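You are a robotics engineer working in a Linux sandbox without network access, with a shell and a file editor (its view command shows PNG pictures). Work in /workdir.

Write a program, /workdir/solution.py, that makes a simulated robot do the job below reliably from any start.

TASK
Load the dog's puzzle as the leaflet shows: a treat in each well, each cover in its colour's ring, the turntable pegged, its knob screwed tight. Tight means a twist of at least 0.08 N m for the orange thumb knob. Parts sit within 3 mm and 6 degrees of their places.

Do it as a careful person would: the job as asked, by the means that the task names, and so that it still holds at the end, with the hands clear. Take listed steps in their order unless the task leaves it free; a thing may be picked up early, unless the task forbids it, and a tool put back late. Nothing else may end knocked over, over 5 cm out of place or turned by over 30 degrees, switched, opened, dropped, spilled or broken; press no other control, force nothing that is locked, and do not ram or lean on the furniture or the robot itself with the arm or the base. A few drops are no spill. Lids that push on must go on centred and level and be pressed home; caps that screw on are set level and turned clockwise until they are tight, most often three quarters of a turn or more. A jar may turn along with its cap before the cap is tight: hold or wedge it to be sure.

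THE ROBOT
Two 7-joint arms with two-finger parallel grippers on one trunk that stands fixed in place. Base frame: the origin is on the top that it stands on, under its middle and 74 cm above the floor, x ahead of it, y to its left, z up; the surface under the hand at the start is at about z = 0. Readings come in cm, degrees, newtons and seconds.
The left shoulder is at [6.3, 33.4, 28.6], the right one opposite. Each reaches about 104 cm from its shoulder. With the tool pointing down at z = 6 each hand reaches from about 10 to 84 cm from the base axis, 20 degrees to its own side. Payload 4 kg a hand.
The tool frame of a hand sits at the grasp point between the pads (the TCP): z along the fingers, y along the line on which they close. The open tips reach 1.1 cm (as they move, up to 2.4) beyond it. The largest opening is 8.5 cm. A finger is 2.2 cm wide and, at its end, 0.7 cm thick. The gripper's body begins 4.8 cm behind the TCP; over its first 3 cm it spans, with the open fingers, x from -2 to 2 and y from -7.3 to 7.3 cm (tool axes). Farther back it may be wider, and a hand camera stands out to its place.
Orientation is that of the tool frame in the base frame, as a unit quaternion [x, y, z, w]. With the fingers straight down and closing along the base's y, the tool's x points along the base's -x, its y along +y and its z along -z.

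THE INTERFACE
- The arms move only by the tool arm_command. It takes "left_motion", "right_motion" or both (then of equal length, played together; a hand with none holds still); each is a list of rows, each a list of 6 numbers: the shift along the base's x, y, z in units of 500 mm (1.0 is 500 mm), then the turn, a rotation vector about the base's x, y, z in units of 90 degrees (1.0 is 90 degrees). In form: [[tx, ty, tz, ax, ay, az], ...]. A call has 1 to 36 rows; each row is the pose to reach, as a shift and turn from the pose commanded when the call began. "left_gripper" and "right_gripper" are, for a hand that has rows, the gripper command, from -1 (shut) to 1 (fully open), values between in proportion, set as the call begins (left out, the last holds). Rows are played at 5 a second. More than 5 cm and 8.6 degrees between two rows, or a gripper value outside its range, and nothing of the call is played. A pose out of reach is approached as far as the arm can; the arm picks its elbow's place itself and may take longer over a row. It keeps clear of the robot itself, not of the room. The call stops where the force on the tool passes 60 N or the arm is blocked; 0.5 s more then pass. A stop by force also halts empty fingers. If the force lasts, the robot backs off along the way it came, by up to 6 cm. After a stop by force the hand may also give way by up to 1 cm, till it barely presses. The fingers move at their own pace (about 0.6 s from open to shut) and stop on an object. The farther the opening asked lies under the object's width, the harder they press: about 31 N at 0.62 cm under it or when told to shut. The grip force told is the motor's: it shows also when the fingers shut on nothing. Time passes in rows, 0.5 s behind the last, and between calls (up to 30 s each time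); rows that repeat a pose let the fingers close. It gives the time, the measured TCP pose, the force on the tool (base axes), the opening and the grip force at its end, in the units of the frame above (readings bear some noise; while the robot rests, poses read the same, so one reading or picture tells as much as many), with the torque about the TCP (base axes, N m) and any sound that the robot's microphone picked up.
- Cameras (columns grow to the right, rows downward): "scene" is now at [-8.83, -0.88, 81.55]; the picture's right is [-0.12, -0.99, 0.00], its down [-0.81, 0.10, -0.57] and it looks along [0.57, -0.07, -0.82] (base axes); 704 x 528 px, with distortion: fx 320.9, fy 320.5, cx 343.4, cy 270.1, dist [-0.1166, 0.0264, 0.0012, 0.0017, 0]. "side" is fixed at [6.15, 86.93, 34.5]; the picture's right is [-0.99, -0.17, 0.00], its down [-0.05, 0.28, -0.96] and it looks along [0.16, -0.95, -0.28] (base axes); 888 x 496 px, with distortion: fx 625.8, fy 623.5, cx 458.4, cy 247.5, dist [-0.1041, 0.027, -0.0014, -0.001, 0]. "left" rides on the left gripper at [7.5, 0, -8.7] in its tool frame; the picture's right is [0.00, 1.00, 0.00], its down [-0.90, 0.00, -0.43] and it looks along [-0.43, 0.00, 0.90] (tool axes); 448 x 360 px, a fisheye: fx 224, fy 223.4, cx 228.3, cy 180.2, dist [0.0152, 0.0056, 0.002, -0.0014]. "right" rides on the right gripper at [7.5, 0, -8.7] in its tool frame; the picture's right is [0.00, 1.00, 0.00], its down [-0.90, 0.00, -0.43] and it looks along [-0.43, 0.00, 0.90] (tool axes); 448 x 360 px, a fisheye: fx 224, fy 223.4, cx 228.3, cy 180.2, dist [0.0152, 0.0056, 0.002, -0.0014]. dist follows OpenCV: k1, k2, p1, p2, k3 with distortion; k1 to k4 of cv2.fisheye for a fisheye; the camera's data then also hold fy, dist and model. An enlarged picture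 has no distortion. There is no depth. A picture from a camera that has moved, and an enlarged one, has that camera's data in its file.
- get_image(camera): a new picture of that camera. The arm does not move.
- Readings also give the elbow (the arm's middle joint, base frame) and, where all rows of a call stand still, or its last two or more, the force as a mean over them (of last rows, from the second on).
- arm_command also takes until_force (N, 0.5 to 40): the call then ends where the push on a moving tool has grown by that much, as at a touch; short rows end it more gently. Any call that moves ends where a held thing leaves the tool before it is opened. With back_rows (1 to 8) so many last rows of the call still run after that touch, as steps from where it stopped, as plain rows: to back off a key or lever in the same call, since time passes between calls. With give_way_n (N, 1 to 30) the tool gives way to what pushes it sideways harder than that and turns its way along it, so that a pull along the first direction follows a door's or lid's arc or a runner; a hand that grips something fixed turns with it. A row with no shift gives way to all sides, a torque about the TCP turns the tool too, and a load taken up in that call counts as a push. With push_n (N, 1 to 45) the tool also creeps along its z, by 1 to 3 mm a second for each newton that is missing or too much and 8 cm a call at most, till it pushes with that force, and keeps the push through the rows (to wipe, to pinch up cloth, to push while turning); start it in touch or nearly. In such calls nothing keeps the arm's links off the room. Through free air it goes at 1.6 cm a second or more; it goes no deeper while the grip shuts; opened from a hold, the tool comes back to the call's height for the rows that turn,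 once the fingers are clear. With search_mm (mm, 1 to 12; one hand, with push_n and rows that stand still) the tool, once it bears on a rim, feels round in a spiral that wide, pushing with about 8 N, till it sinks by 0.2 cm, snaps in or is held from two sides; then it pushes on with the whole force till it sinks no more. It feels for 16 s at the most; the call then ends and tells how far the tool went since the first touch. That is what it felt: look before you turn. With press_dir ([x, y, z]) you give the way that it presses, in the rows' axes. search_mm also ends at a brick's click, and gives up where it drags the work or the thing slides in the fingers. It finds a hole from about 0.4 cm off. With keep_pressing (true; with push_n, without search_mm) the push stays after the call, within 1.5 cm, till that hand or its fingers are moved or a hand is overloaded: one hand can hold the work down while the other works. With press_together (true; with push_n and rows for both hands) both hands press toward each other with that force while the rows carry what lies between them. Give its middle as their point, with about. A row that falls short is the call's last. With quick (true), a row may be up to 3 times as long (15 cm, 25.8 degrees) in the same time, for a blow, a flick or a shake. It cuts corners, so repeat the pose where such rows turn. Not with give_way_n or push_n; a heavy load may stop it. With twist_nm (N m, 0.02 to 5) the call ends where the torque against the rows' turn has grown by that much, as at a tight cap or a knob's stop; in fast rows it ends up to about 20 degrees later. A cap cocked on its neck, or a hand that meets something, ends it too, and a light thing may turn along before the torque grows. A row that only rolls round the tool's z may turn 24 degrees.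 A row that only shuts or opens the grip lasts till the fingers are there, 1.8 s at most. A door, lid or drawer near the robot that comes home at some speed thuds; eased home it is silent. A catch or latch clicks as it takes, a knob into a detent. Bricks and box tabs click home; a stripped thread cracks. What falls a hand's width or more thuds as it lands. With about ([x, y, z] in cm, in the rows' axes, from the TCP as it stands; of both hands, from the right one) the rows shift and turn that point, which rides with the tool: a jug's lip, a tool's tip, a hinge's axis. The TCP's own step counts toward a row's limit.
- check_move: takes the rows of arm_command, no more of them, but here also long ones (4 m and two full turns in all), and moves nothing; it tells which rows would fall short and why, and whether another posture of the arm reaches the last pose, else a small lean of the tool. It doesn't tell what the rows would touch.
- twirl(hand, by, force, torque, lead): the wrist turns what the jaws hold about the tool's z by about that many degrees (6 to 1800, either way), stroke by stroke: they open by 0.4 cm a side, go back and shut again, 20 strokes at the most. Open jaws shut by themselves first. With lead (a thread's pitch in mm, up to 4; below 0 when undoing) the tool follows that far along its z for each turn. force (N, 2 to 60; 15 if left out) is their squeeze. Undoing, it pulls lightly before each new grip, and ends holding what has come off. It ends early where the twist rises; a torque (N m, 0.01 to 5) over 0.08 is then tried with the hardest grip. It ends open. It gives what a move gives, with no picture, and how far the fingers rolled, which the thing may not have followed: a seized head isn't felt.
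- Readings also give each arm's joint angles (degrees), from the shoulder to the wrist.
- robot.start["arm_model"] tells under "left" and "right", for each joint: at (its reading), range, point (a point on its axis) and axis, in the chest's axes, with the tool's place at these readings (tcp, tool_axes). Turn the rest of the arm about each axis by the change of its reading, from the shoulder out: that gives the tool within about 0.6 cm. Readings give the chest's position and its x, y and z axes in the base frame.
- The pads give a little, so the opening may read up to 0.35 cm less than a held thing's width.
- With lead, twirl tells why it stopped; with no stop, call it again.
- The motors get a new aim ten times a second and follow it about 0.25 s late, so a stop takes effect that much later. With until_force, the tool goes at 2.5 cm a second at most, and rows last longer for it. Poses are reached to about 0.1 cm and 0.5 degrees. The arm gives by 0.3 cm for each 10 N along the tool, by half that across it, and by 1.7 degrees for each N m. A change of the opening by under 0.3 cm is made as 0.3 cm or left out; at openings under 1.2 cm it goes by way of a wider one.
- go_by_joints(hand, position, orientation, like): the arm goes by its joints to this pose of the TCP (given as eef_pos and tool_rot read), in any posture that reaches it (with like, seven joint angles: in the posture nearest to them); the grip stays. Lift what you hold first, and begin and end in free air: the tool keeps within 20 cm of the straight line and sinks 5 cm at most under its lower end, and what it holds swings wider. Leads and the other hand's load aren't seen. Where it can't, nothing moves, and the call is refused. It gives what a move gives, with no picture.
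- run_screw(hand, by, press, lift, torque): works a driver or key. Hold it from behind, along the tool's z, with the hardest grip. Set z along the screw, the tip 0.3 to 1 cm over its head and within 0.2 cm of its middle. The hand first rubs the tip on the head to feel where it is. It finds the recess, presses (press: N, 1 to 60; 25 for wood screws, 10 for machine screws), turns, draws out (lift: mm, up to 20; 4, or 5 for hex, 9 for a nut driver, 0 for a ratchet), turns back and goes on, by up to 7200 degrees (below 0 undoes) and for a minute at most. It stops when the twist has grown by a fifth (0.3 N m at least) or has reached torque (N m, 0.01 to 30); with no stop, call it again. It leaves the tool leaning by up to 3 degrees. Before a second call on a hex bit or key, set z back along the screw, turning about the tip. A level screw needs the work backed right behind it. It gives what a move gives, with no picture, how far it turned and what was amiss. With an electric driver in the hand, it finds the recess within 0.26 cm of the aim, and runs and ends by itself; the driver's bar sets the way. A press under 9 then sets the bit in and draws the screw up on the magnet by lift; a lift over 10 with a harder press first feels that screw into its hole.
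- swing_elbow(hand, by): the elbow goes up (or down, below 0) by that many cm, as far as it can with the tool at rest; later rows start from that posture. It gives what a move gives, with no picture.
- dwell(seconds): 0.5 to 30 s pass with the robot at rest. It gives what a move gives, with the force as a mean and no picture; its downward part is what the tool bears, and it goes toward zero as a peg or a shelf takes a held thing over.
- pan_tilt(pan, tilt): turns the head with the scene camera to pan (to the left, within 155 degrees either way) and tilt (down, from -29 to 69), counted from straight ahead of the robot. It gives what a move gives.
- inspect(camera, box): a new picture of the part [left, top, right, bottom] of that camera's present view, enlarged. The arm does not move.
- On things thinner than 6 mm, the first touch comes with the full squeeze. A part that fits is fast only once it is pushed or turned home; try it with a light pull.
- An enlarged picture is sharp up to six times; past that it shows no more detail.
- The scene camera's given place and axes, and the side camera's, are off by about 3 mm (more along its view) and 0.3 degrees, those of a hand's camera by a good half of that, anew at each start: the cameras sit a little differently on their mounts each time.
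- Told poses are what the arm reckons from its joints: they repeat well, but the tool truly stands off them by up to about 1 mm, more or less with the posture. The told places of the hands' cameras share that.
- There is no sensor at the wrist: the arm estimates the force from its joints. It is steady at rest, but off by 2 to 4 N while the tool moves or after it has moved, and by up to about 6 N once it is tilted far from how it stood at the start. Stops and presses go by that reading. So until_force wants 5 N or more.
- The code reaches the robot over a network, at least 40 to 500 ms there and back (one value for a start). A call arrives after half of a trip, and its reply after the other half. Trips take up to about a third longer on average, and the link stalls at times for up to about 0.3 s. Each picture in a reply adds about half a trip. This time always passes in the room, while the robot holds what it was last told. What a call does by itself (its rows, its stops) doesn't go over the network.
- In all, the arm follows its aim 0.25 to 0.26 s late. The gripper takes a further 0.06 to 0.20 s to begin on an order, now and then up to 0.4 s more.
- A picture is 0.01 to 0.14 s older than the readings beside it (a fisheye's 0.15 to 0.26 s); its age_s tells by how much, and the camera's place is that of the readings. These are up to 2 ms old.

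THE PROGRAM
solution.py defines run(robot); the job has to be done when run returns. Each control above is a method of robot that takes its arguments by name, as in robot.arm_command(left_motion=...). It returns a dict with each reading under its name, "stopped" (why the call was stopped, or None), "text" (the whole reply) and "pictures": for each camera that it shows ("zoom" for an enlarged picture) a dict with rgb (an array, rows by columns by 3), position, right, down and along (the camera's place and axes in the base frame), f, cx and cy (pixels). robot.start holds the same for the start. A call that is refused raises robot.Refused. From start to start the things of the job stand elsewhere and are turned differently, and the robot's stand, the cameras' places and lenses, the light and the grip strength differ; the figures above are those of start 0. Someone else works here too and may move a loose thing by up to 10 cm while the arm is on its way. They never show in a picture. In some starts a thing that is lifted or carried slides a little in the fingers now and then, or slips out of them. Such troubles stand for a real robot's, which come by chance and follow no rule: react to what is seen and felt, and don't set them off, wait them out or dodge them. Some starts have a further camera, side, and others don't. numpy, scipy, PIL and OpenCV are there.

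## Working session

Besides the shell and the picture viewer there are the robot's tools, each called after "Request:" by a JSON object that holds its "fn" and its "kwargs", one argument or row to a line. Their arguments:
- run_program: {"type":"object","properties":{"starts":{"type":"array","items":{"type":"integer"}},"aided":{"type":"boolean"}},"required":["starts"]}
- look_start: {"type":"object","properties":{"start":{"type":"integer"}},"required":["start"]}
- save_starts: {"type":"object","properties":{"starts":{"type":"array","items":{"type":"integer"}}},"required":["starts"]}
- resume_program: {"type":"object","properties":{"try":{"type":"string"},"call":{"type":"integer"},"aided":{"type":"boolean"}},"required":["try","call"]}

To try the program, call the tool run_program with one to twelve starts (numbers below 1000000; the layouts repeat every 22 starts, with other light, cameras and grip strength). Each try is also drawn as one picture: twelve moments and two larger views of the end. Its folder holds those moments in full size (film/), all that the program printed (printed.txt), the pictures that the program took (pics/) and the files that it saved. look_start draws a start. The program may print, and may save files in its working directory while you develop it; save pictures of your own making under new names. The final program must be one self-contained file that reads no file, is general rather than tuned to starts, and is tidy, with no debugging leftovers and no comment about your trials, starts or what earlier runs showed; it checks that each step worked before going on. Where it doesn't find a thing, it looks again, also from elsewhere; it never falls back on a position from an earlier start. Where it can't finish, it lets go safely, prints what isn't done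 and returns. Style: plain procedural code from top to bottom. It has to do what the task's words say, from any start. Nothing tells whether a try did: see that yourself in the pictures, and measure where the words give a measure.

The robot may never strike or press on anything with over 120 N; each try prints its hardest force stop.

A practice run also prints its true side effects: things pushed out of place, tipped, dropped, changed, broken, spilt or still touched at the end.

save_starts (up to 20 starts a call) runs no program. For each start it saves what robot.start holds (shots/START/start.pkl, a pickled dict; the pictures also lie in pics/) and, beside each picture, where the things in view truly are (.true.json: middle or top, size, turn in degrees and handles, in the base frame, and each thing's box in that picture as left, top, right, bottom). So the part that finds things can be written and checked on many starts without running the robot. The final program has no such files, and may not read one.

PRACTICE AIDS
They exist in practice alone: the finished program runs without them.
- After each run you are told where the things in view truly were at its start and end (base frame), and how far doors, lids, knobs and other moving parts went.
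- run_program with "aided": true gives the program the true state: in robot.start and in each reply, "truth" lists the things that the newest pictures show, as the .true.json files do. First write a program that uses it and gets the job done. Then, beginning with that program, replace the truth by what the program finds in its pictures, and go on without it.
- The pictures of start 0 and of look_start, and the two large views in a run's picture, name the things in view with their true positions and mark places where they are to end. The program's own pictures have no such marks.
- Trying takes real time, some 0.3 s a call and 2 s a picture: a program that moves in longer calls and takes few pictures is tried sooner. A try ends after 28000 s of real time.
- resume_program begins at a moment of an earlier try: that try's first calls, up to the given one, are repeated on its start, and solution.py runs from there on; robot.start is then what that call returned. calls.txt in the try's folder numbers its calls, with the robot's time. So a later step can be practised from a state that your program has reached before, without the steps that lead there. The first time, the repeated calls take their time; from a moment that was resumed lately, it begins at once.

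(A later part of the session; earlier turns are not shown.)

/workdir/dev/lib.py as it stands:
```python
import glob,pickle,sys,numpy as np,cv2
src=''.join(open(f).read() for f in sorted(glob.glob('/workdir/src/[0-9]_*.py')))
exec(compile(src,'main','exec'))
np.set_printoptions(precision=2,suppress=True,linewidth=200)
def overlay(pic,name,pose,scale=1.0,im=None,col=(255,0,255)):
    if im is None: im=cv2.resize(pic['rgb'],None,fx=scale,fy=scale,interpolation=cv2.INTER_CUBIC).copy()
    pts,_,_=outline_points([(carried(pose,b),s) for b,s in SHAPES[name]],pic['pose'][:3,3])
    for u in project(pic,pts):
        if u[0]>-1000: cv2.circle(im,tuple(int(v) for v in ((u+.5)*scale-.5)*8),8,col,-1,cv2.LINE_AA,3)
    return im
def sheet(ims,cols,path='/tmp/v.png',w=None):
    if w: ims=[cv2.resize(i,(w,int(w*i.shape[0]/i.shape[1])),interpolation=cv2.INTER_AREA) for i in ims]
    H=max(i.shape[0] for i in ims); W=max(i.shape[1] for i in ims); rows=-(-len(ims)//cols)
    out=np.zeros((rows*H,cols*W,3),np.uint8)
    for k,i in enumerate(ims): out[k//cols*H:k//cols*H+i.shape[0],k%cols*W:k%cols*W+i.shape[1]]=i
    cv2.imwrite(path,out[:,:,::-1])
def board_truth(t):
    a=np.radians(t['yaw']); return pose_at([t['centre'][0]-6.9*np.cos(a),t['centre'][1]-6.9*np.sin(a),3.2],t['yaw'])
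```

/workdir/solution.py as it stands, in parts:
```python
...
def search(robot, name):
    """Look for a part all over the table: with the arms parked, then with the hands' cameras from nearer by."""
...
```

```bash
cd /workdir && awk '/install  knob/{f=1} f' runs/011_start7/log.txt | head -90 | cut -c1-330
```

```text
308  365.7 >> install  knob [0 0]
308  365.7 >> pick  left knob <29.72 44.03 0.00 y-0.0 l0.0> <29.72 44.03 3.10 y75.0 l0.0>
309  365.7       . arm l {'left_gripper': 0.12941176470588256} [29.29 13.36 12.49] w 4.85 F [-0.60 -0.10 -1.50] [39, 17, -1, 127, 1, 36, -8]   
310  367.6       . go_ l  [34.01 29.24 12.54] w 4.85 F [-0.50 -1.60 0.40] [8, 14, 0, 131, 0, 34, -28]   
311  369.8       . go_ l  [29.69 44.06 12.60] w 4.85 F [0.90 -1.10 0.70] [-24, 12, 2, 135, -1, 33, -48]   
314  373.0    fit knob 1 <29.65 44.03 0.00 y-0.0 l0.0> share 0.89
314  373.0 sight knob <29.65 44.03 0.00 y-0.0 l0.0> ERR [-0.05, 0.13, 0.0] yaw -107.0 tilt 0
315  373.0       . arm l  [29.63 44.06 5.42] w 4.85 F [-0.50 -0.70 -0.30] [-24, 25, 2, 139, -3, 16, -47]   
318  375.9    fit knob 1 <29.63 43.99 0.00 y-0.0 l0.0> share 0.88
318  375.9 sight knob <29.63 43.99 0.00 y-0.0 l0.0> ERR [-0.07, 0.09, 0.0] yaw -107.0 tilt 0
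319  375.9       . arm l  [29.63 43.94 5.37] w 4.85 F [0.30 -0.70 -0.50] [-23, 25, 2, 140, -2, 14, -48]   
320  377.0       . arm l  [29.71 44.01 5.50] w 4.85 F [-0.20 -0.60 0.50] [-25, 25, 1, 139, -3, 16, -46]   
321  377.8       . arm l  [29.53 43.99 5.47] w 4.85 F [-0.20 -0.60 -0.10] [-24, 25, 2, 140, -2, 15, -47]   
322  378.6       . arm l  [29.65 43.96 5.50] w 4.85 F [-0.40 -1.00 -0.90] [-23, 25, 2, 140, -3, 16, -48]   
323  379.4       . arm l {'until_force': 8} [29.61 43.97 3.10] w 4.85 F [-0.70 -0.90 0.30] [-25, 30, 1, 141, -3, 9, -46]   
324  381.0       . arm l {'left_gripper': -1.0} [29.65 43.97 3.09] w 3.20 F [-0.70 -1.00 0.40] [-25, 30, 1, 141, -3, 9, -46]   
325  382.4       . arm l  [29.62 44.06 12.62] w 3.20 F [-0.40 -0.40 -1.40] [-22, 12, 4, 135, -1, 33, -48]   
325  384.4 picked <0.00 0.00 -3.09 y-74.9 l0.4>
326  384.4       . go_ l  [35.95 28.20 12.63] w 3.20 F [0.70 -0.80 -0.60] [9, 16, 0, 128, 0, 36, -60]   
327  386.7       . go_ l  [31.27 9.43 12.56] w 3.20 F [0.20 0.00 -0.10] [43, 20, 0, 121, 0, 38, -70]   
330  390.1    fit knob 1 <-0.18 0.10 -3.09 y-74.9 l0.4> share 0.88
330  390.1 held knob <0.00 0.00 -3.09 y-74.9 l0.4> -> <-0.18 0.10 -3.09 y-74.9 l0.4> ERR [-0.11, 0.06, -0.02] yaw -106.8 tilt 0
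331  390.1    fit board 2 <31.33 9.45 3.20 y-152.7 l0.0> share 0.40
331  390.1 board True <31.33 9.45 3.20 y-152.7 l0.0> ERR [-0.11, 0.09, 0.0] yaw 0.3 tilt 0
331  390.1 >> lower  left knob <-0.18 0.10 -3.09 y-74.9 l0.4> <31.51 9.45 9.29 y27.1 l0.4> 0.25
332  390.1       . arm l  [31.49 9.46 12.55] w 3.20 F [-1.00 -1.50 0.10] [43, 21, 0, 120, 0, 39, -70]   
333  391.5       . arm l  [31.42 9.42 10.32] w 3.20 F [-0.30 -1.20 0.30] [42, 23, 0, 122, 0, 34, -70]   
334  392.5       . arm l  [31.55 9.51 10.38] w 3.20 F [0.00 -0.90 0.50] [43, 23, 0, 122, 0, 34, -70]   
335  393.4       . arm l  [31.56 9.39 10.35] w 3.20 F [-0.10 -0.40 1.20] [43, 24, 0, 122, 0, 34, -70]   
336  394.2       . arm l  [31.45 9.51 10.30] w 3.20 F [0.00 0.10 -0.40] [42, 23, 0, 122, 0, 34, -69]   
337  395.1       . arm l  [31.54 9.39 10.41] w 3.20 F [-1.40 -0.90 -1.60] [42, 23, 0, 122, 0, 34, -69]   
338  395.8       . arm l  [31.51 9.40 10.37] w 3.20 F [0.10 -1.20 -0.50] [43, 23, 0, 122, 0, 34, -70]   
339  396.6       . arm l {'until_force': 6} [31.47 9.43 9.43] w 3.20 F [-0.10 -0.10 0.70] [43, 25, 0, 123, 0, 32, -70] STOP stopped in row 9 (left hand): the force on the tool changed by as much as was asked; the commanded pose now li  
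339  399.0 lowered True dz 0.14 dxy [-0.04, -0.02]
339  399.0 put True
340  399.0       . twi l  [31.92 9.65 9.32] w 0.00 F [-0.40 -0.80 1.30] [18, 29, -31, 121, 26, 36, 26] STOP the grip shut on nothing  ['fingers rolled: 300.0', 'strokes: 2', 'stopped: the grip shut on nothing']
341  424.4       . arm l {'left_gripper': -0.8117647058823529} [31.92 9.65 9.32] w 0.80 F [-0.40 -0.70 1.30] [18, 29, -31, 121, 26, 36, 26]   
342  425.6       . arm l  [31.98 9.62 14.38] w 0.80 F [-0.50 -1.40 -1.20] [14, 23, -36, 118, 20, 45, 31]   
345  428.1    fit knob 1 <34.41 9.70 3.87 y-0.0 l0.0> share 0.36
345  428.1    fit knob 1 <33.59 9.28 5.47 y4.5 l90.0> share 0.26
345  428.1    fit knob 1 <33.68 8.95 5.47 y36.7 l90.0> share 0.38
345  428.1    fit knob 1 <33.86 8.69 5.47 y58.8 l90.0> share 0.27
345  428.1    fit knob 1 <34.23 8.50 5.47 y89.0 l90.0> share 0.45
345  428.1    fit knob 1 <34.54 8.67 5.47 y109.1 l90.0> share 0.39
345  428.1    fit knob 1 <34.86 9.00 5.47 y145.9 l90.0> share 0.39
345  428.1    fit knob 1 <35.12 9.59 5.47 y-167.6 l90.0> share 0.30
345  428.1    fit knob 1 <34.96 9.89 5.47 y-144.3 l90.0> share 0.48
345  428.1    fit knob 1 <34.63 10.07 5.47 y-116.7 l90.0> share 0.20
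345  428.1    fit knob 1 <34.27 10.07 5.47 y-91.8 l90.0> share 0.47
345  428.1    fit knob 1 <34.09 10.09 5.47 y-72.2 l90.0> share 0.35
345  428.1    fit knob 1 <33.68 9.92 5.47 y-42.3 l90.0> share 0.39
345  428.1    fit knob 1 <34.78 9.59 5.83 y-144.5 l74.3> share 0.71
345  428.1 sight knob <34.83 9.62 6.24 y-144.5 l90.0> ERR [-0.4, -0.11, 0.74] yaw 101.5 tilt 31
345  428.1 >> plan_relay knob <34.83 9.62 6.24 y-144.5 l90.0> <31.33 9.45 6.20 y-152.7 l0.0>
345  428.1 relay [10.89 <56.00 3.00 0.00 y-144.5 l0.0>]
345  428.1 >> pick  left knob <34.83 9.62 6.24 y-144.5 l90.0> <32.78 8.15 7.92 y-144.5 l40.0>
346  428.1       . arm l {'left_gripper': 0.12941176470588256} [31.96 9.63 14.34] w 4.79 F [-0.60 -1.40 -1.00] [14, 23, -36, 118, 20, 45, 31]   
347  432.6       . go_ l  [30.55 10.94 17.90] w 4.79 F [0.30 -0.80 -1.60] [42, 13, 0, 119, 0, 48, 51]   
348  435.0       . go_ l  [33.83 9.27 16.23] w 4.79 F [-0.90 -0.70 1.20] [74, 29, 0, 119, 49, 60, 31]   
349  438.2       . go_ l  [32.76 8.12 11.17] w 4.79 F [0.40 -0.80 1.30] [72, 35, -2, 119, 50, 54, 31]   
351  440.4 sight knob None 
351  440.4 picked None
352  440.4       . arm l {'left_gripper': 0.12705882352941167} [32.75 8.17 11.15] w 4.79 F [0.70 -1.60 1.40] [72, 35, -2, 119, 50, 54, 31]   
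353  441.6       . arm l  [32.77 8.12 16.20] w 4.79 F [-0.90 -1.50 -0.50] [71, 28, -4, 116, 46, 61, 38]   
353  442.9 >> plan_relay knob <71.45 18.82 0.00 y-0.0 l0.0> <31.33 9.45 6.20 y-152.7 l0.0>
353  442.9 relay [4.53 <56.00 3.00 0.00 y-0.0 l0.0>]
353  442.9 >> pick  left knob <71.45 18.82 0.00 y-0.0 l0.0> <70.89 18.49 3.25 y-150.0 l24.0>
354  442.9       . arm l {'left_gripper': 0.12941176470588256} [32.78 8.13 16.16] w 4.79 F [-0.80 -1.10 0.20] [71, 28, -4, 116, 46, 61, 38]   
355  446.7       . go_ l  [63.91 12.49 13.08] w 5.03 F [-4.80 -0.50 2.90] [27, 43, -3, 81, 29, 49, 103] STOP stopped (left hand): the force on the tool passed its limit at 60 N (the readings are from after the stop); th  
355  450.6 picked None
356  450.6       . arm l {'left_gripper': 0.18352941176470594} [63.86 12.50 13.08] w 5.03 F [-4.80 -0.70 2.30] [28, 43, -3, 81, 29, 49, 103]   
357  451.6       . arm l  [63.87 12.45 18.05] w 5.17 F [-0.80 -0.80 0.40] [26, 40, -5, 77, 27, 56, 107]   
357  453.4 >> plan_relay knob <71.45 18.82 0.00 y-0.0 l0.0> <31.33 9.45 6.20 y-152.7 l0.0>
357  453.4 relay [4.52 <56.00 3.00 0.00 y-0.0 l0.0>]
357  453.4 >> pick  left knob <71.45 18.82 0.00 y-0.0 l0.0> <70.89 18.49 3.25 y-150.0 l24.0>
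358  453.4       . arm l {'left_gripper': 0.12941176470588256} [63.87 12.45 18.04] w 4.88 F [-0.60 -0.50 0.20] [26, 40, -5, 77, 27, 56, 107]   
359  457.2       . go_ l  [66.96 13.55 17.03] w 5.12 F [-4.60 0.80 3.50] [24, 42, -4, 76, 27, 51, 110] STOP stopped (left hand): the force on the tool passed its limit at 60 N (the readings are from after the stop); th  
359  458.4 picked None
360  458.4       . arm l {'left_gripper': 0.2047058823529413} [67.01 13.41 17.01] w 5.36 F [-3.30 -0.70 3.00] [24, 42, -4, 76, 27, 51, 110]   
361  459.6       . arm l  [67.10 13.45 21.99] w 5.17 F [-1.80 0.00 1.00] [23, 39, -5, 71, 26, 58, 113]   
361  461.0 >> plan_relay knob <71.45 18.82 0.00 y-0.0 l0.0> <31.33 9.45 6.20 y-152.7 l0.0>
361  461.0 relay [4.55 <56.00 3.00 0.00 y-0.0 l0.0>]
361  461.0 >> pick  left knob <71.45 18.82 0.00 y-0.0 l0.0> <70.89 18.49 3.25 y-150.0 l24.0>
362  461.0       . arm l {'left_gripper': 0.12941176470588256} [67.05 13.37 21.92] w 4.91 F [-2.80 -1.80 2.70] [24, 39, -5, 71, 26, 58, 113]   
363  464.7       . go_ l  [68.46 14.86 18.89] w 5.20 F [-5.50 0.00 4.20] [23, 42, -4, 73, 28, 53, 111] STOP stopped (left hand): the force on the tool passed its limit at 68 N (the readings are from after the stop); th  
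363  466.1 picked None
364  466.1       . arm l {'left_gripper': 0.22352941176470598} [68.52 14.77 18.90] w 5.24 F [-4.70 1.30 5.00] [23, 42, -4, 73, 27, 53, 111]   
365  467.3       . arm l  [68.62 14.72 23.80] w 5.36 F [-2.40 -0.30 0.70] [22, 39, -6, 68, 26, 60, 115]   
365  469.2 >> plan_relay knob <71.45 18.82 0.00 y-0.0 l0.0> <31.33 9.45 6.20 y-152.7 l0.0>
365  469.2 relay [4.56 <56.00 3.00 0.00 y-0.0 l0.0>]
```

```bash
cd /workdir && cat > dev/events.py <<'E'
import sys,re,glob
for d in sorted(sum((glob.glob(a) for a in sys.argv[1:]),[]),key=lambda d:(d[:8],int(d.split('start')[1]))):
    print('==',d); cur=''
    n=0
    for l in open(d+'/log.txt'):
        if '>> install' in l: cur=l.split('install')[1].strip()[:14]
        show=False
        if any(k in l for k in ('picked None','put False','!!','>> search','>> plan_relay','lowered False','Traceback','Error','board False','search_mm','sound')): show=True
        if 'STOP' in l and 'changed by as much' not in l and 'twist at the wrist rose' not in l: show=True
        m=re.search(r'held .*<(\S+) (\S+) (\S+) y(\S+) l(\S+)> -> <(\S+) (\S+) (\S+) y(\S+) l(\S+)>',l)
        if m:
            v=list(map(float,m.groups()))
            if max(abs(v[i]-v[i+5]) for i in range(3))>0.13 or abs(v[4]-v[9])>1: show=True
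        m=re.search(r'ERR \[(\S+), (\S+), (\S+)\] yaw (\S+) tilt (\S+)',l)
        if m and 'SEATED' not in l:
            v=list(map(float,m.groups()))
            if max(abs(x) for x in v[:3])>0.22 or v[4]>0: show=True
        if show and n<22:
            n+=1; print(' ',cur,'|',re.sub(r'\s+',' ',l)[:200])
E
python3 dev/events.py runs/011_start{4,5,6,8,9,10,13,14,15}
```

```text
== runs/011_start4
  treat [-4.50 0 |  31 70.0 picked None 
  treat [-4.50 0 |  50 95.5 held treat <0.00 0.00 -3.17 y89.9 l0.1> -> <0.02 -0.09 -3.17 y89.9 l0.1> ERR [-0.05, 0.1, -0.06] yaw -0.3 tilt 1 
  treat [2.25 3. |  64 115.3 sight treat <24.33 -29.66 0.40 y10.3 l0.0> ERR [-0.27, 0.04, -0.05] yaw 0.3 tilt 0 
  treat [2.25 3. |  68 119.8 sight treat <24.32 -29.62 0.40 y9.8 l0.0> ERR [-0.28, 0.08, -0.05] yaw -0.2 tilt 0 
  treat [12.30 4 | 102 165.6 picked None 
  treat [12.30 - | 141 220.1 sight treat <19.67 -26.43 0.40 y3.9 l0.0> ERR [-0.23, -0.13, -0.05] yaw -0.1 tilt 0 
  treat [12.30 - | 145 224.4 sight treat <19.63 -26.44 0.40 y3.8 l0.0> ERR [-0.27, -0.14, -0.05] yaw -0.2 tilt 0 
  treat [18.50 0 | 170 257.3 sight treat <26.23 -19.56 0.40 y-2.1 l0.0> ERR [-0.27, -0.06, -0.05] yaw -0.1 tilt 0 
  treat [18.50 0 | 174 261.5 sight treat <26.20 -19.55 0.40 y-2.1 l0.0> ERR [-0.3, -0.05, -0.05] yaw -0.1 tilt 0 
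  treat [18.50 0 | 186 277.5 held treat <-0.04 0.00 -3.20 y0.3 l0.3> -> <-0.06 -0.07 -3.20 y0.3 l0.3> ERR [-0.23, -0.16, -0.07] yaw 0.8 tilt 0 
== runs/011_start5
  treat [-4.50 0 |  31 68.9 picked None 
  treat [-4.50 0 |  50 95.1 held treat <-0.03 0.00 -3.21 y90.0 l0.3> -> <0.01 0.11 -3.21 y90.0 l0.3> ERR [-0.06, 0.16, 0.04] yaw 0.4 tilt 1 
  treat [-4.50 0 |  51 95.1 board True <28.41 2.67 3.20 y110.4 l0.0> ERR [-0.09, 0.24, 0.0] yaw -0.6 tilt 0 
  treat [2.25 3. |  65 113.9 picked None 
  treat [12.30 - | 127 195.7 picked None 
  treat [18.50 0 | 174 275.4 picked None 
  peg [0.00 -4.5 | 243 382.3 picked None 
== runs/011_start6
  treat [-4.50 0 |  32 61.4 picked None 
  treat [-4.50 0 |  56 88.3 held treat <-0.53 0.00 -3.33 y89.9 l16.0> -> <-0.56 -0.13 -3.33 y89.9 l16.0> ERR [-0.11, 0.01, -0.1] yaw 0.1 tilt 1 
  treat [12.30 4 | 124 175.6 picked None 
  treat [12.30 - | 168 220.2 picked None 
  treat [18.50 0 | 203 256.6 picked None 
  peg [0.00 -4.5 | 289 352.0 . arm r {'search_mm': 4} [22.96 -8.68 6.92] w 2.17 F [-0.70 0.30 2.20] [55, 24, 0, 133, 1, 23, 99] STOP stopped in row 3 (right hand): it sank and bears again, or is held from two sides; the
  knob [0 0] | 315 387.1 board True <27.24 -8.37 3.20 y-84.6 l0.0> ERR [-0.11, -0.24, 0.0] yaw 0.4 tilt 0 
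  yellow cover [ | 384 641.0 held yellow cover <0.02 0.00 -3.44 y14.7 l0.4> -> <0.15 -0.21 -3.44 y14.7 l0.4> ERR [-0.24, -0.13, 0.03] yaw 174.2 tilt 0 
== runs/011_start8
  treat [-4.50 0 |  46 80.3 held treat <0.23 0.00 -3.29 y89.9 l8.0> -> <0.24 -0.10 -3.29 y89.9 l8.0> ERR [-0.2, 0.13, 0.03] yaw -0.2 tilt 1 
  treat [2.25 3. |  65 101.2 picked None 
  treat [2.25 3. |  89 128.8 held treat <-0.02 0.00 -3.09 y89.8 l0.1> -> <0.06 0.10 -3.09 y89.8 l0.1> ERR [-0.02, 0.07, 0.24] yaw 0.0 tilt 0 
  treat [12.30 4 | 119 161.7 held treat <-0.03 0.00 -3.20 y90.1 l0.3> -> <-0.04 -0.16 -3.20 y90.1 l0.3> ERR [-0.23, 0.11, 0.03] yaw -0.6 tilt 2 
  treat [12.30 - | 135 180.0 picked None 
  treat [18.50 0 | 179 225.2 picked None 
  treat [18.50 0 | 197 245.1 held treat <0.00 0.00 -3.16 y0.2 l0.2> -> <0.14 0.09 -3.16 y0.2 l0.2> ERR [0.02, 0.09, 0.25] yaw 0.4 tilt 1 
  turntable [0 0 | 243 309.4 . arm r [22.45 35.49 8.30] w 0.00 F [-0.40 -2.20 -2.10] [76, 69, 0, 30, 0, 82, -17] STOP stopped in row 4 (right hand): the held thing left the tool; the commanded pose is now the measured o
  turntable [0 0 | 243 310.8 put False 
  turntable [0 0 | 247 315.0 board True <20.93 9.65 3.20 y-106.6 l0.0> ERR [-0.14, -0.27, 0.0] yaw 0.4 tilt 0 
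  turntable [0 0 | 248 315.0 !! NOT SEATED turntable None ERR [-1.57, -26.05, 3.22] yaw 103.4 tilt 0 
  peg [0.00 -4.5 | 308 391.4 held peg <0.52 0.00 -5.44 y-14.9 l7.9> -> <0.60 -0.04 -5.44 y-14.9 l7.9> ERR [-0.01, 0.04, 0.23] yaw 101.4 tilt 1 
  green cover [1 | 362 626.3 sight green cover <42.73 -12.03 -0.07 y0.1 l0.0> ERR [-0.07, 0.27, -0.12] yaw -57.9 tilt 0 
  green cover [1 | 379 645.1 held green cover <0.00 0.00 -3.33 y90.2 l0.3> -> <0.03 -0.15 -3.33 y90.2 l0.3> ERR [-0.09, 0.09, 0.07] yaw -57.7 tilt 0 
  yellow cover [ | 408 679.2 held yellow cover <0.54 0.00 -3.48 y59.0 l15.7> -> <0.53 0.02 -3.48 y59.0 l15.7> ERR [-0.23, 0.09, 0.04] yaw -25.5 tilt 0 
== runs/011_start9
  treat [-4.50 0 |  32 69.6 picked None 
  treat [-4.50 0 |  39 79.5 sight treat <25.39 -35.86 0.40 y-40.6 l0.0> ERR [0.09, 0.24, -0.05] yaw 0.4 tilt 0 
  treat [-4.50 0 |  43 83.8 sight treat <25.40 -35.86 0.40 y-40.6 l0.0> ERR [0.1, 0.24, -0.05] yaw 0.4 tilt 0 
  treat [-4.50 0 |  55 102.6 held treat <-0.25 0.00 -3.24 y89.8 l8.4> -> <-0.27 -0.13 -3.24 y89.8 l8.4> ERR [0.05, 0.29, -0.08] yaw -0.6 tilt 1 
  treat [2.25 3. |  69 122.4 picked None 
  treat [2.25 3. |  95 158.2 held treat <-0.00 0.00 -3.26 y-0.0 l0.5> -> <-0.05 0.16 -3.26 y-0.0 l0.5> ERR [-0.02, 0.11, -0.04] yaw -0.3 tilt 1 
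  treat [12.30 4 | 110 179.2 picked None 
  treat [12.30 4 | 135 231.2 picked None 
  treat [12.30 4 | 148 252.1 sight treat <24.51 -33.97 0.40 y-22.2 l0.0> ERR [0.01, 0.23, -0.05] yaw 0.8 tilt 0 
  treat [18.50 0 | 213 340.6 picked None 
  treat [18.50 0 | 220 349.5 picked None 
  treat [18.50 0 | 243 379.1 held treat <0.01 0.00 -3.14 y89.6 l0.2> -> <-0.00 -0.10 -3.14 y89.6 l0.2> ERR [0.03, 0.27, -0.07] yaw -1.0 tilt 0 
  peg [0.00 -4.5 | 296 463.9 >> search peg 
  peg [0.00 -4.5 | 312 488.4 picked None 
== runs/011_start10
  treat [-4.50 0 |  32 61.4 picked None 
  treat [2.25 3. |  67 100.4 picked None 
  treat [12.30 - | 166 202.7 held treat <0.26 0.00 -3.27 y-0.2 l7.9> -> <0.23 -0.10 -3.27 y-0.2 l7.9> ERR [0.07, -0.13, 0.02] yaw 0.0 tilt 1 
  treat [18.50 0 | 196 252.3 sight treat <25.42 -38.72 0.40 y-1.8 l0.0> ERR [-0.18, 0.28, -0.05] yaw 0.2 tilt 0 
  treat [18.50 0 | 200 255.3 sight treat <25.41 -38.74 0.40 y-2.0 l0.0> ERR [-0.19, 0.26, -0.05] yaw -0.0 tilt 0 
  treat [18.50 0 | 212 269.6 held treat <-0.25 0.00 -3.20 y89.9 l8.2> -> <-0.20 -0.17 -3.20 y89.9 l8.2> ERR [-0.24, 0.19, 0.06] yaw 0.2 tilt 0 
  treat [18.50 0 | 213 269.6 board True <27.90 -3.34 3.20 y-101.5 l0.0> ERR [-0.27, 0.1, 0.0] yaw 0.5 tilt 0 
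  peg [0.00 -4.5 | 276 350.6 held peg <0.01 0.00 -5.34 y-15.2 l0.3> -> <-0.16 -0.04 -5.34 y-15.2 l0.3> ERR [-0.27, 0.2, -0.03] yaw -125.8 tilt 0 
  peg [0.00 -4.5 | 277 350.6 board True <27.92 -3.41 3.20 y-101.5 l0.0> ERR [-0.25, 0.03, 0.0] yaw 0.5 tilt 0 
  green cover [1 | 331 585.8 sight green cover <50.82 -30.89 -0.28 y0.1 l0.0> ERR [-0.18, 0.31, -0.33] yaw 160.1 tilt 0 
  green cover [1 | 344 602.2 held green cover <-0.66 0.00 -3.54 y74.5 l16.2> -> <-0.63 -0.14 -3.54 y74.5 l16.2> ERR [-0.21, 0.25, -0.08] yaw 162.3 tilt 1 
  yellow cover [ | 375 635.5 held yellow cover <0.01 0.00 -3.40 y74.8 l0.0> -> <0.02 -0.20 -3.40 y74.8 l0.0> ERR [-0.15, 0.25, 0.01] yaw -117.7 tilt 0 
== runs/011_start13
  treat [-4.50 0 |  49 78.4 held treat <0.27 0.00 -3.23 y0.0 l8.3> -> <0.22 -0.13 -3.23 y0.0 l8.3> ERR [0.1, -0.07, -0.06] yaw 0.1 tilt 1 
  treat [2.25 3. |  65 95.3 picked None 
  treat [2.25 3. |  94 122.5 held treat <0.27 0.00 -3.27 y-0.1 l8.2> -> <0.21 -0.09 -3.27 y-0.1 l8.2> ERR [0.13, -0.07, -0.04] yaw 0.4 tilt 1 
  treat [12.30 4 | 112 139.7 picked None 
  treat [12.30 - | 169 192.6 held treat <0.48 0.00 -3.24 y-0.2 l16.0> -> <0.48 -0.14 -3.24 y-0.2 l16.0> ERR [0.07, -0.14, 0.04] yaw 0.2 tilt 1 
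  treat [18.50 0 | 201 222.0 held treat <0.50 0.00 -3.25 y-0.2 l15.9> -> <0.50 0.00 -3.25 y-0.2 l15.9> ERR [-0.1, -0.09, -0.03] yaw -0.8 tilt 1 
  peg [0.00 -4.5 | 271 292.9 board True <27.73 -9.46 3.20 y-88.6 l0.0> ERR [0.2, -0.26, 0.0] yaw -0.6 tilt 0 
== runs/011_start14
  treat [-4.50 0 |  54 98.0 held treat <0.58 0.00 -3.27 y0.3 l16.3> -> <0.64 -0.01 -3.27 y0.3 l16.3> ERR [0.05, -0.02, -0.08] yaw 0.4 tilt 1 
  treat [2.25 3. |  70 119.6 picked None 
  treat [12.30 4 | 116 177.7 picked None 
  treat [12.30 - | 197 297.4 held treat <-0.24 0.00 -3.28 y90.3 l7.9> -> <-0.29 0.11 -3.28 y90.3 l7.9> ERR [0.14, 0.08, -0.05] yaw 0.3 tilt 1 
  treat [12.30 - | 198 297.4 board True <24.26 -7.01 3.20 y-77.7 l0.0> ERR [0.23, -0.15, 0.0] yaw 0.3 tilt 0 
  treat [12.30 - | 207 310.5 board True <24.25 -7.02 3.20 y-77.6 l0.0> ERR [0.23, -0.16, 0.0] yaw 0.4 tilt 0 
  treat [18.50 0 | 230 340.1 held treat <-0.24 0.00 -3.32 y90.2 l8.2> -> <-0.31 0.09 -3.32 y90.2 l8.2> ERR [0.07, 0.1, -0.1] yaw 0.6 tilt 1 
  peg [0.00 -4.5 | 301 445.8 board True <24.34 -6.90 3.20 y-78.2 l0.0> ERR [0.25, -0.06, 0.0] yaw -0.2 tilt 0 
  knob [0 0] | 310 461.4 >> plan_relay knob <72.55 -47.44 0.00 y-0.0 l0.0> <24.05 -6.97 6.20 y-77.7 l0.0> 
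  knob [0 0] | 317 476.2 picked None 
  green cover [1 | 382 757.4 held green cover <-0.00 0.00 -3.43 y45.3 l0.1> -> <-0.04 0.04 -3.43 y45.3 l0.1> ERR [0.02, -0.02, -0.02] yaw 55.3 tilt 1 
== runs/011_start15
  treat [-4.50 0 |  32 65.1 picked None 
  treat [-4.50 0 |  53 91.5 held treat <0.00 0.00 -3.20 y90.3 l0.1> -> <0.08 -0.23 -3.20 y90.3 l0.1> ERR [-0.17, 0.16, -0.04] yaw 0.1 tilt 1 
  treat [2.25 3. |  75 118.9 sight treat <19.37 -33.61 0.40 y-1.4 l0.0> ERR [-0.23, 0.09, -0.05] yaw -0.4 tilt 0 
  treat [12.30 - | 143 202.9 picked None 
  treat [12.30 - | 154 214.2 sight treat <20.86 -28.39 0.40 y-20.3 l0.0> ERR [-0.24, 0.11, -0.05] yaw -0.3 tilt 0 
  treat [18.50 0 | 191 254.4 sight treat <26.53 -27.40 0.40 y-7.3 l0.0> ERR [-0.27, 0.1, -0.05] yaw -0.3 tilt 0 
  peg [0.00 -4.5 | 286 404.0 held peg <-0.02 0.00 -5.43 y-0.3 l0.4> -> <-0.01 -0.22 -5.43 y-0.3 l0.4> ERR [-0.24, 0.19, -0.01] yaw -76.5 tilt 0 
  peg [0.00 -4.5 | 287 404.0 board True <19.87 -8.44 3.20 y8.2 l0.0> ERR [0.0, 0.34, 0.0] yaw -0.8 tilt 0 
  knob [0 0] | 326 457.5 held knob <0.03 0.00 -3.10 y-74.9 l0.3> -> <-0.13 0.05 -3.10 y-74.9 l0.3> ERR [-0.17, 0.04, -0.03] yaw 3.3 tilt 0 
```

```bash
cd /workdir && for d in runs/010_* runs/011_start{4,5,6,7,8,9,10,13,14,15}; do echo == $d; awk '/install  knob/{f=1} /install  green/{f=0} f' $d/log.txt | grep -E "held knob|^.{11}board|lowered|twi |until_force': 6" | sed -E 's/ +/ /g; s/STOP stopped in row.*//; s/the twist at the wrist rose to the torque asked for/TIGHT/g' | cut -c1-170 | head -9; done
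```

```text
== runs/010_start0
295 350.5 held knob <-0.06 0.00 -3.11 y-74.9 l0.2> -> <-0.04 -0.06 -3.11 y-74.9 l0.2> ERR [0.05, 0.02, 0.0] yaw 160.2 tilt 0
296 350.5 board True <25.59 -5.33 3.20 y-100.8 l0.0> ERR [-0.0, -0.1, 0.0] yaw 0.2 tilt 0
302 354.8 . arm r {'until_force': 6} [25.54 -5.35 9.26] w 3.17 F [-1.50 -0.70 -1.70] [53, 24, -3, 124, 2, 32, 67] 
302 357.2 lowered True dz -0.05 dxy [0.03, -0.01]
303 357.2 . twi r [25.52 -5.32 8.99] w 4.77 F [0.90 0.30 -0.20] [96, 34, 57, 126, -42, 42, -176] ['fingers rolled: 1010.0', 'strokes: 6']
304 422.9 . twi r [25.52 -5.32 8.74] w 4.77 F [-0.20 -0.60 -1.10] [92, 32, 51, 125, -38, 40, -170] ['fingers rolled: 710.0', 'strokes: 5']
305 482.2 . twi r [25.54 -5.32 8.45] w 4.77 F [0.80 0.00 -0.50] [91, 32, 49, 126, -39, 39, -170] ['fingers rolled: 720.0', 'strokes: 5']
306 542.1 . twi r [25.52 -5.32 8.46] w 4.77 F [0.10 -0.40 1.70] [56, 25, 1, 125, 1, 30, -42] STOP TIGHT ['fingers rolled: 2.0', 'strokes: 2', 'stopped: TIGHT']
310 567.0 board True <25.61 -5.35 3.20 y-100.7 l0.0> ERR [0.02, -0.13, 0.0] yaw 0.3 tilt 0
== runs/010_start18
301 377.1 held knob <-0.05 0.00 -3.12 y-75.0 l0.1> -> <0.07 -0.17 -3.12 y-75.0 l0.1> ERR [0.14, -0.1, 0.02] yaw -96.3 tilt 0
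302 377.1 board True <31.48 13.62 3.20 y-178.4 l0.0> ERR [-0.12, -0.07, 0.0] yaw -0.4 tilt 0
307 381.1 . arm l {'until_force': 6} [31.37 13.73 9.20] w 3.15 F [1.10 -0.80 0.20] [36, 23, -1, 128, 1, 30, -70] 
307 383.8 lowered True dz -0.12 dxy [0.05, -0.0]
308 383.8 . twi l [31.42 13.71 8.91] w 4.76 F [-0.30 -0.20 0.50] [-11, 48, -74, 127, 61, 55, 168] ['fingers rolled: 1020.0', 'strokes: 6']
309 449.4 . twi l [31.47 13.80 8.69] w 4.76 F [0.80 -0.20 1.30] [-12, 49, -74, 127, 61, 54, 168] ['fingers rolled: 720.0', 'strokes: 5']
310 509.5 . twi l [31.46 13.81 8.56] w 4.76 F [0.90 -0.30 0.30] [14, 27, -29, 127, 24, 31, 33] STOP TIGHT ['fingers rolled: 399.0', 'strokes: 5', 'stopped: TIGHT']
314 565.1 board True <31.49 13.66 3.20 y-178.3 l0.0> ERR [-0.11, -0.04, 0.0] yaw -0.3 tilt 0
== runs/010_start3
321 396.7 held knob <0.02 0.00 -3.11 y-29.9 l0.5> -> <-0.09 -0.10 -3.11 y-29.9 l0.5> ERR [0.09, 0.11, 0.01] yaw -50.0 tilt 0
322 396.7 board True <26.98 5.54 3.20 y-97.7 l0.0> ERR [-0.04, 0.01, 0.0] yaw -0.7 tilt 0
330 403.2 . arm r {'until_force': 6} [26.85 5.58 9.19] w 3.15 F [2.90 1.20 1.10] [59, 33, -3, 105, 2, 41, 79] 
330 405.9 lowered True dz -0.12 dxy [-0.0, 0.07]
331 405.9 . twi r [26.91 5.54 8.72] w 4.79 F [1.50 -0.40 0.00] [92, 40, 48, 107, -40, 50, -172] ['fingers rolled: 1010.0', 'strokes: 6']
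332 471.6 . twi r [26.86 5.54 8.53] w 4.75 F [0.20 0.70 -0.70] [91, 40, 45, 107, -38, 48, -175] ['fingers rolled: 720.0', 'strokes: 5']
333 531.2 . twi r [26.85 5.54 8.35] w 4.75 F [2.10 -0.90 0.40] [61, 34, 0, 106, 0, 40, -48] STOP TIGHT ['fingers rolled: 425.0', 'strokes: 5', 'stopped: TIGHT']
337 587.3 board True <26.93 5.51 3.20 y-97.5 l0.0> ERR [-0.06, -0.03, 0.0] yaw -0.5 tilt 0
== runs/011_start4
305 473.6 held knob <-0.06 0.00 -3.06 y-45.0 l0.2> -> <-0.06 -0.03 -3.06 y-45.0 l0.2> ERR [-0.14, -0.09, 0.01] yaw 58.1 tilt 0
306 473.6 board True <24.51 1.59 3.20 y5.9 l0.0> ERR [-0.03, -0.1, 0.0] yaw -0.1 tilt 0
314 483.3 . arm l {'until_force': 6} [24.53 1.66 9.20] w 3.20 F [-1.90 1.40 1.20] [59, 26, 0, 120, 0, 34, -80] 
314 486.2 lowered True dz -0.06 dxy [-0.02, 0.0]
315 486.2 . twi l [24.54 1.69 9.15] w 4.72 F [-0.90 -0.70 1.30] [15, 50, -71, 119, 59, 58, 161] ['fingers rolled: 1020.0', 'strokes: 6']
316 552.8 . twi l [24.69 1.68 9.12] w 4.67 F [0.70 -1.70 1.20] [15, 50, -71, 118, 59, 59, 162] ['fingers rolled: 720.0', 'strokes: 5']
317 613.2 . twi l [24.55 1.77 8.99] w 4.60 F [0.30 -0.20 1.40] [20, 41, -58, 119, 50, 48, 111] STOP TIGHT ['fingers rolled: 682.0', 'strokes: 6', 'stopped: TIGHT']
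321 687.8 board True <24.46 1.76 3.20 y5.5 l0.0> ERR [-0.07, 0.01, 0.0] yaw -0.5 tilt 0
== runs/011_start5
301 457.3 held knob <-0.01 0.00 -3.08 y-44.9 l0.3> -> <-0.09 0.07 -3.08 y-44.9 l0.3> ERR [-0.0, 0.01, -0.03] yaw -5.3 tilt 0
302 457.3 board True <28.47 2.60 3.20 y110.6 l0.0> ERR [-0.06, 0.16, 0.0] yaw -0.4 tilt 0
310 466.4 . arm l {'until_force': 6} [28.55 2.52 9.15] w 3.15 F [-1.10 -0.60 -0.90] [53, 28, 0, 117, 0, 35, -74] 
310 469.4 lowered True dz -0.13 dxy [-0.02, -0.05]
311 469.4 . twi l [28.49 2.51 8.89] w 4.75 F [-1.10 0.90 -1.10] [10, 52, -71, 115, 59, 60, 170] ['fingers rolled: 1020.0', 'strokes: 6']
312 535.4 . twi l [28.50 2.48 8.58] w 4.75 F [-0.40 -0.20 -0.50] [11, 50, -68, 116, 58, 58, 160] ['fingers rolled: 710.0', 'strokes: 5']
313 595.2 . twi l [28.50 2.49 8.45] w 4.75 F [-1.00 -0.20 -0.30] [33, 32, -28, 116, 25, 37, 30] STOP TIGHT ['fingers rolled: 425.0', 'strokes: 5', 'stopped: TIGHT']
317 651.9 board True <28.52 2.59 3.20 y110.8 l0.0> ERR [-0.02, 0.14, 0.0] yaw -0.2 tilt 0
== runs/011_start6
314 387.1 held knob <0.02 0.00 -3.17 y-60.0 l0.4> -> <0.02 -0.05 -3.17 y-60.0 l0.4> ERR [-0.2, -0.15, -0.02] yaw -138.7 tilt 0
315 387.1 board True <27.24 -8.37 3.20 y-84.6 l0.0> ERR [-0.11, -0.24, 0.0] yaw 0.4 tilt 0
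319 390.2 . arm l {'until_force': 6} [27.16 -8.31 9.26] w 3.19 F [-0.60 -0.50 1.70] [63, 35, 0, 101, 0, 43, -83] 
319 393.0 lowered True dz -0.11 dxy [-0.03, -0.0]
320 393.0 . twi l [27.33 -8.28 8.97] w 4.77 F [-1.10 -1.20 -0.80] [27, 54, -63, 99, 54, 62, 162] ['fingers rolled: 1010.0', 'strokes: 6']
321 460.0 . twi l [27.37 -8.21 8.76] w 4.77 F [-0.70 0.30 0.20] [26, 54, -64, 100, 55, 62, 162] ['fingers rolled: 720.0', 'strokes: 5']
322 519.6 . twi l [27.39 -8.24 8.62] w 4.77 F [-0.50 -0.60 0.50] [46, 39, -25, 100, 20, 45, 27] STOP TIGHT ['fingers rolled: 425.0', 'strokes: 5', 'stopped: TIGHT']
326 575.9 board True <27.26 -8.33 3.20 y-84.7 l0.0> ERR [-0.11, -0.2, 0.0] yaw 0.3 tilt 0
== runs/011_start7
330 390.1 held knob <0.00 0.00 -3.09 y-74.9 l0.4> -> <-0.18 0.10 -3.09 y-74.9 l0.4> ERR [-0.11, 0.06, -0.02] yaw -106.8 tilt 0
331 390.1 board True <31.33 9.45 3.20 y-152.7 l0.0> ERR [-0.11, 0.09, 0.0] yaw 0.3 tilt 0
339 396.6 . arm l {'until_force': 6} [31.47 9.43 9.43] w 3.20 F [-0.10 -0.10 0.70] [43, 25, 0, 123, 0, 32, -70] 
339 399.0 lowered True dz 0.14 dxy [-0.04, -0.02]
340 399.0 . twi l [31.92 9.65 9.32] w 0.00 F [-0.40 -0.80 1.30] [18, 29, -31, 121, 26, 36, 26] STOP the grip shut on nothing ['fingers rolled: 300.0', 'strokes: 2', 'stop
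== runs/011_start8
345 433.3 held knob <0.01 0.00 -3.11 y-45.2 l0.2> -> <-0.03 0.01 -3.11 y-45.2 l0.2> ERR [-0.08, -0.01, 0.02] yaw 38.5 tilt 0
346 433.3 board True <20.95 9.89 3.20 y-106.6 l0.0> ERR [-0.12, -0.02, 0.0] yaw 0.4 tilt 0
349 436.0 . arm l {'until_force': 6} [21.03 9.84 9.19] w 3.15 F [-0.30 -1.40 -0.20] [56, 19, -1, 135, 0, 26, -70] 
349 438.6 lowered True dz -0.12 dxy [0.03, -0.05]
350 438.6 . twi l [21.03 9.89 8.90] w 4.76 F [-1.40 -0.10 -0.10] [6, 50, -81, 133, 64, 59, 168] ['fingers rolled: 1030.0', 'strokes: 6']
351 504.8 . twi l [21.04 9.92 8.77] w 4.76 F [0.40 -0.30 -1.20] [6, 50, -80, 134, 64, 58, 168] ['fingers rolled: 720.0', 'strokes: 5']
352 564.1 . twi l [20.97 9.85 8.81] w 4.69 F [-1.40 0.70 -1.10] [31, 24, -34, 134, 29, 29, 21] STOP TIGHT ['fingers rolled: 399.0', 'strokes: 5', 'stopped: TIGHT']
356 619.3 board True <20.96 9.96 3.20 y-106.7 l0.0> ERR [-0.13, -0.05, 0.0] yaw 0.3 tilt 0
== runs/011_start9
368 580.2 held knob <0.04 0.00 -3.11 y-14.9 l0.1> -> <0.06 0.03 -3.11 y-14.9 l0.1> ERR [0.11, -0.05, -0.08] yaw -3.5 tilt 0
369 580.2 board True <20.38 0.86 3.20 y-89.6 l0.0> ERR [0.03, -0.04, 0.0] yaw -0.6 tilt 0
377 589.3 . arm r {'until_force': 6} [20.43 0.80 9.14] w 3.20 F [0.40 -1.90 -1.70] [67, 27, 1, 119, 0, 34, 84] 
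377 592.1 lowered True dz -0.17 dxy [-0.02, -0.05]
378 592.1 . twi r [20.22 0.90 8.95] w 4.75 F [1.80 -0.80 -0.50] [90, 29, 31, 120, -24, 36, -122] ['fingers rolled: 950.0', 'strokes: 6']
379 657.0 . twi r [20.29 0.86 8.70] w 4.75 F [0.40 0.10 -1.30] [100, 33, 46, 120, -35, 41, -171] ['fingers rolled: 780.0', 'strokes: 5']
380 718.0 . twi r [20.27 0.90 8.60] w 4.75 F [1.40 -0.90 -2.00] [67, 28, -1, 119, 4, 34, -48] STOP TIGHT ['fingers rolled: 425.0', 'strokes: 5', 'stopped: TIGHT']
384 774.8 board True <20.32 0.84 3.20 y-89.4 l0.0> ERR [-0.01, -0.05, 0.0] yaw -0.4 tilt 0
== runs/011_start10
311 389.8 held knob <-0.01 0.00 -3.10 y-45.1 l0.1> -> <-0.09 0.09 -3.10 y-45.1 l0.1> ERR [-0.13, 0.03, -0.02] yaw 172.3 tilt 0
312 389.8 board True <27.99 -3.46 3.20 y-101.5 l0.0> ERR [-0.19, -0.02, 0.0] yaw 0.5 tilt 0
318 394.8 . arm l {'until_force': 6} [28.07 -3.53 9.16] w 3.17 F [-1.00 -0.20 0.10] [58, 32, 0, 108, 0, 40, -78] 
318 397.6 lowered True dz -0.14 dxy [-0.04, -0.03]
319 397.6 . twi l [28.11 -3.51 8.93] w 4.81 F [-0.20 1.00 -0.90] [20, 52, -66, 107, 57, 61, 162] ['fingers rolled: 1010.0', 'strokes: 6']
320 463.3 . twi l [28.15 -3.49 8.71] w 4.75 F [0.00 0.70 -1.50] [20, 52, -65, 107, 57, 60, 162] ['fingers rolled: 720.0', 'strokes: 5']
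321 522.6 . twi l [28.14 -3.50 8.56] w 4.75 F [-1.20 -0.70 -2.60] [42, 36, -26, 108, 24, 41, 28] STOP TIGHT ['fingers rolled: 425.0', 'strokes: 5', 'stopped: TIGHT']
325 578.4 board True <28.05 -3.36 3.20 y-101.8 l0.0> ERR [-0.16, 0.09, 0.0] yaw 0.2 tilt 0
== runs/011_start13
301 325.4 held knob <0.02 0.00 -3.07 y-135.1 l0.0> -> <0.02 -0.00 -3.07 y-135.1 l0.0> ERR [0.04, -0.05, -0.0] yaw 149.0 tilt 0
302 325.4 board True <27.43 -9.33 3.20 y-87.8 l0.0> ERR [-0.01, -0.12, 0.0] yaw 0.2 tilt 0
305 327.5 . arm r {'until_force': 6} [27.45 -9.36 9.13] w 3.21 F [-0.50 -0.40 -1.90] [45, 23, -3, 128, 2, 30, 87] 
305 330.1 lowered True dz -0.14 dxy [0.01, -0.02]
306 330.1 . twi r [27.41 -9.33 8.72] w 4.80 F [0.40 -0.70 -0.30] [89, 32, 58, 130, -45, 41, -172] ['fingers rolled: 1030.0', 'strokes: 6']
307 396.1 . twi r [27.32 -9.29 8.51] w 4.76 F [-0.30 1.30 -2.10] [95, 38, 67, 130, -52, 47, -176] ['fingers rolled: 730.0', 'strokes: 5']
308 456.2 . twi r [27.28 -9.27 8.43] w 4.76 F [-1.10 -0.40 -1.90] [68, 25, 26, 129, -21, 30, -72] STOP TIGHT ['fingers rolled: 373.0', 'strokes: 5', 'stopped: TIGHT']
312 510.6 board True <27.33 -9.35 3.20 y-87.5 l0.0> ERR [0.04, -0.15, 0.0] yaw -0.5 tilt 0
== runs/011_start14
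347 515.1 held knob <0.08 0.00 -3.12 y-120.0 l0.4> -> <0.02 -0.04 -3.12 y-120.0 l0.4> ERR [0.11, 0.05, -0.02] yaw -0.6 tilt 0
348 515.1 board True <24.11 -6.96 3.20 y-77.8 l0.0> ERR [0.06, -0.11, 0.0] yaw 0.2 tilt 0
352 520.0 . arm r {'until_force': 6} [24.12 -7.00 9.41] w 3.21 F [0.50 -1.10 -0.30] [53, 22, -2, 128, 1, 30, 76] 
352 522.9 lowered True dz 0.09 dxy [0.02, 0.02]
353 522.9 . twi r [24.03 -7.00 8.98] w 4.76 F [0.20 0.30 -0.70] [95, 30, 54, 129, -40, 39, -170] ['fingers rolled: 1010.0', 'strokes: 6']
354 588.8 . twi r [24.06 -6.96 8.80] w 4.76 F [1.10 0.00 -0.50] [93, 30, 51, 129, -38, 38, -173] ['fingers rolled: 720.0', 'strokes: 5']
355 648.6 . twi r [24.04 -6.93 8.54] w 4.76 F [0.70 -0.20 -1.10] [79, 26, 32, 128, -26, 32, -127] STOP TIGHT ['fingers rolled: 682.0', 'strokes: 6', 'stopped: TIGHT']
359 721.1 board True <24.01 -7.01 3.20 y-77.5 l0.0> ERR [-0.01, -0.15, 0.0] yaw -0.5 tilt 0
== runs/011_start15
326 457.5 held knob <0.03 0.00 -3.10 y-74.9 l0.3> -> <-0.13 0.05 -3.10 y-74.9 l0.3> ERR [-0.17, 0.04, -0.03] yaw 3.3 tilt 0
327 457.5 board True <19.90 -8.82 3.20 y9.5 l0.0> ERR [0.0, 0.11, 0.0] yaw 0.5 tilt 0
332 462.7 . arm l {'until_force': 6} [19.97 -8.89 9.16] w 3.20 F [0.20 -0.90 0.20] [72, 34, 0, 104, 0, 42, -82] 
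332 465.4 lowered True dz -0.14 dxy [-0.05, -0.02]
333 465.4 . twi l [20.04 -8.86 8.90] w 4.80 F [-0.20 -0.50 1.10] [34, 54, -65, 103, 56, 63, 160] ['fingers rolled: 1010.0', 'strokes: 6']
334 531.7 . twi l [20.04 -8.87 8.72] w 4.80 F [-0.10 -1.50 0.80] [34, 54, -65, 103, 56, 63, 160] ['fingers rolled: 720.0', 'strokes: 5']
335 591.7 . twi l [20.03 -8.91 8.59] w 4.80 F [-0.70 -0.20 1.00] [55, 38, -25, 104, 24, 45, 22] STOP TIGHT ['fingers rolled: 425.0', 'strokes: 5', 'stopped: TIGHT']
339 647.7 board True <19.87 -8.76 3.20 y9.3 l0.0> ERR [-0.12, 0.15, 0.0] yaw 0.3 tilt 0
```

```bash
cd /workdir && ls runs/011_start1/pics | grep png | head -14; python3 - <<'E'
exec(open('dev/lib.py').read())
import os
ims=[]
for s in (1,11):
    fs=[f for f in sorted(glob.glob(f'runs/011_start{s}/pics/*.png')) if not os.path.basename(f).startswith('000')][:5]
    ims+=[cv2.imread(fs[i])[:,:,::-1] for i in (0,3,4)]
sheet(ims,3,'/tmp/v.png',w=620)
E
```

```text
000_left.png
000_right.png
000_scene.png
000_side.png
009_scene.png
010_zoom.png
011_zoom.png
013_left.png
016_right.png
018_scene.png
019_zoom.png
024_left.png
028_left.png
032_left.png
```

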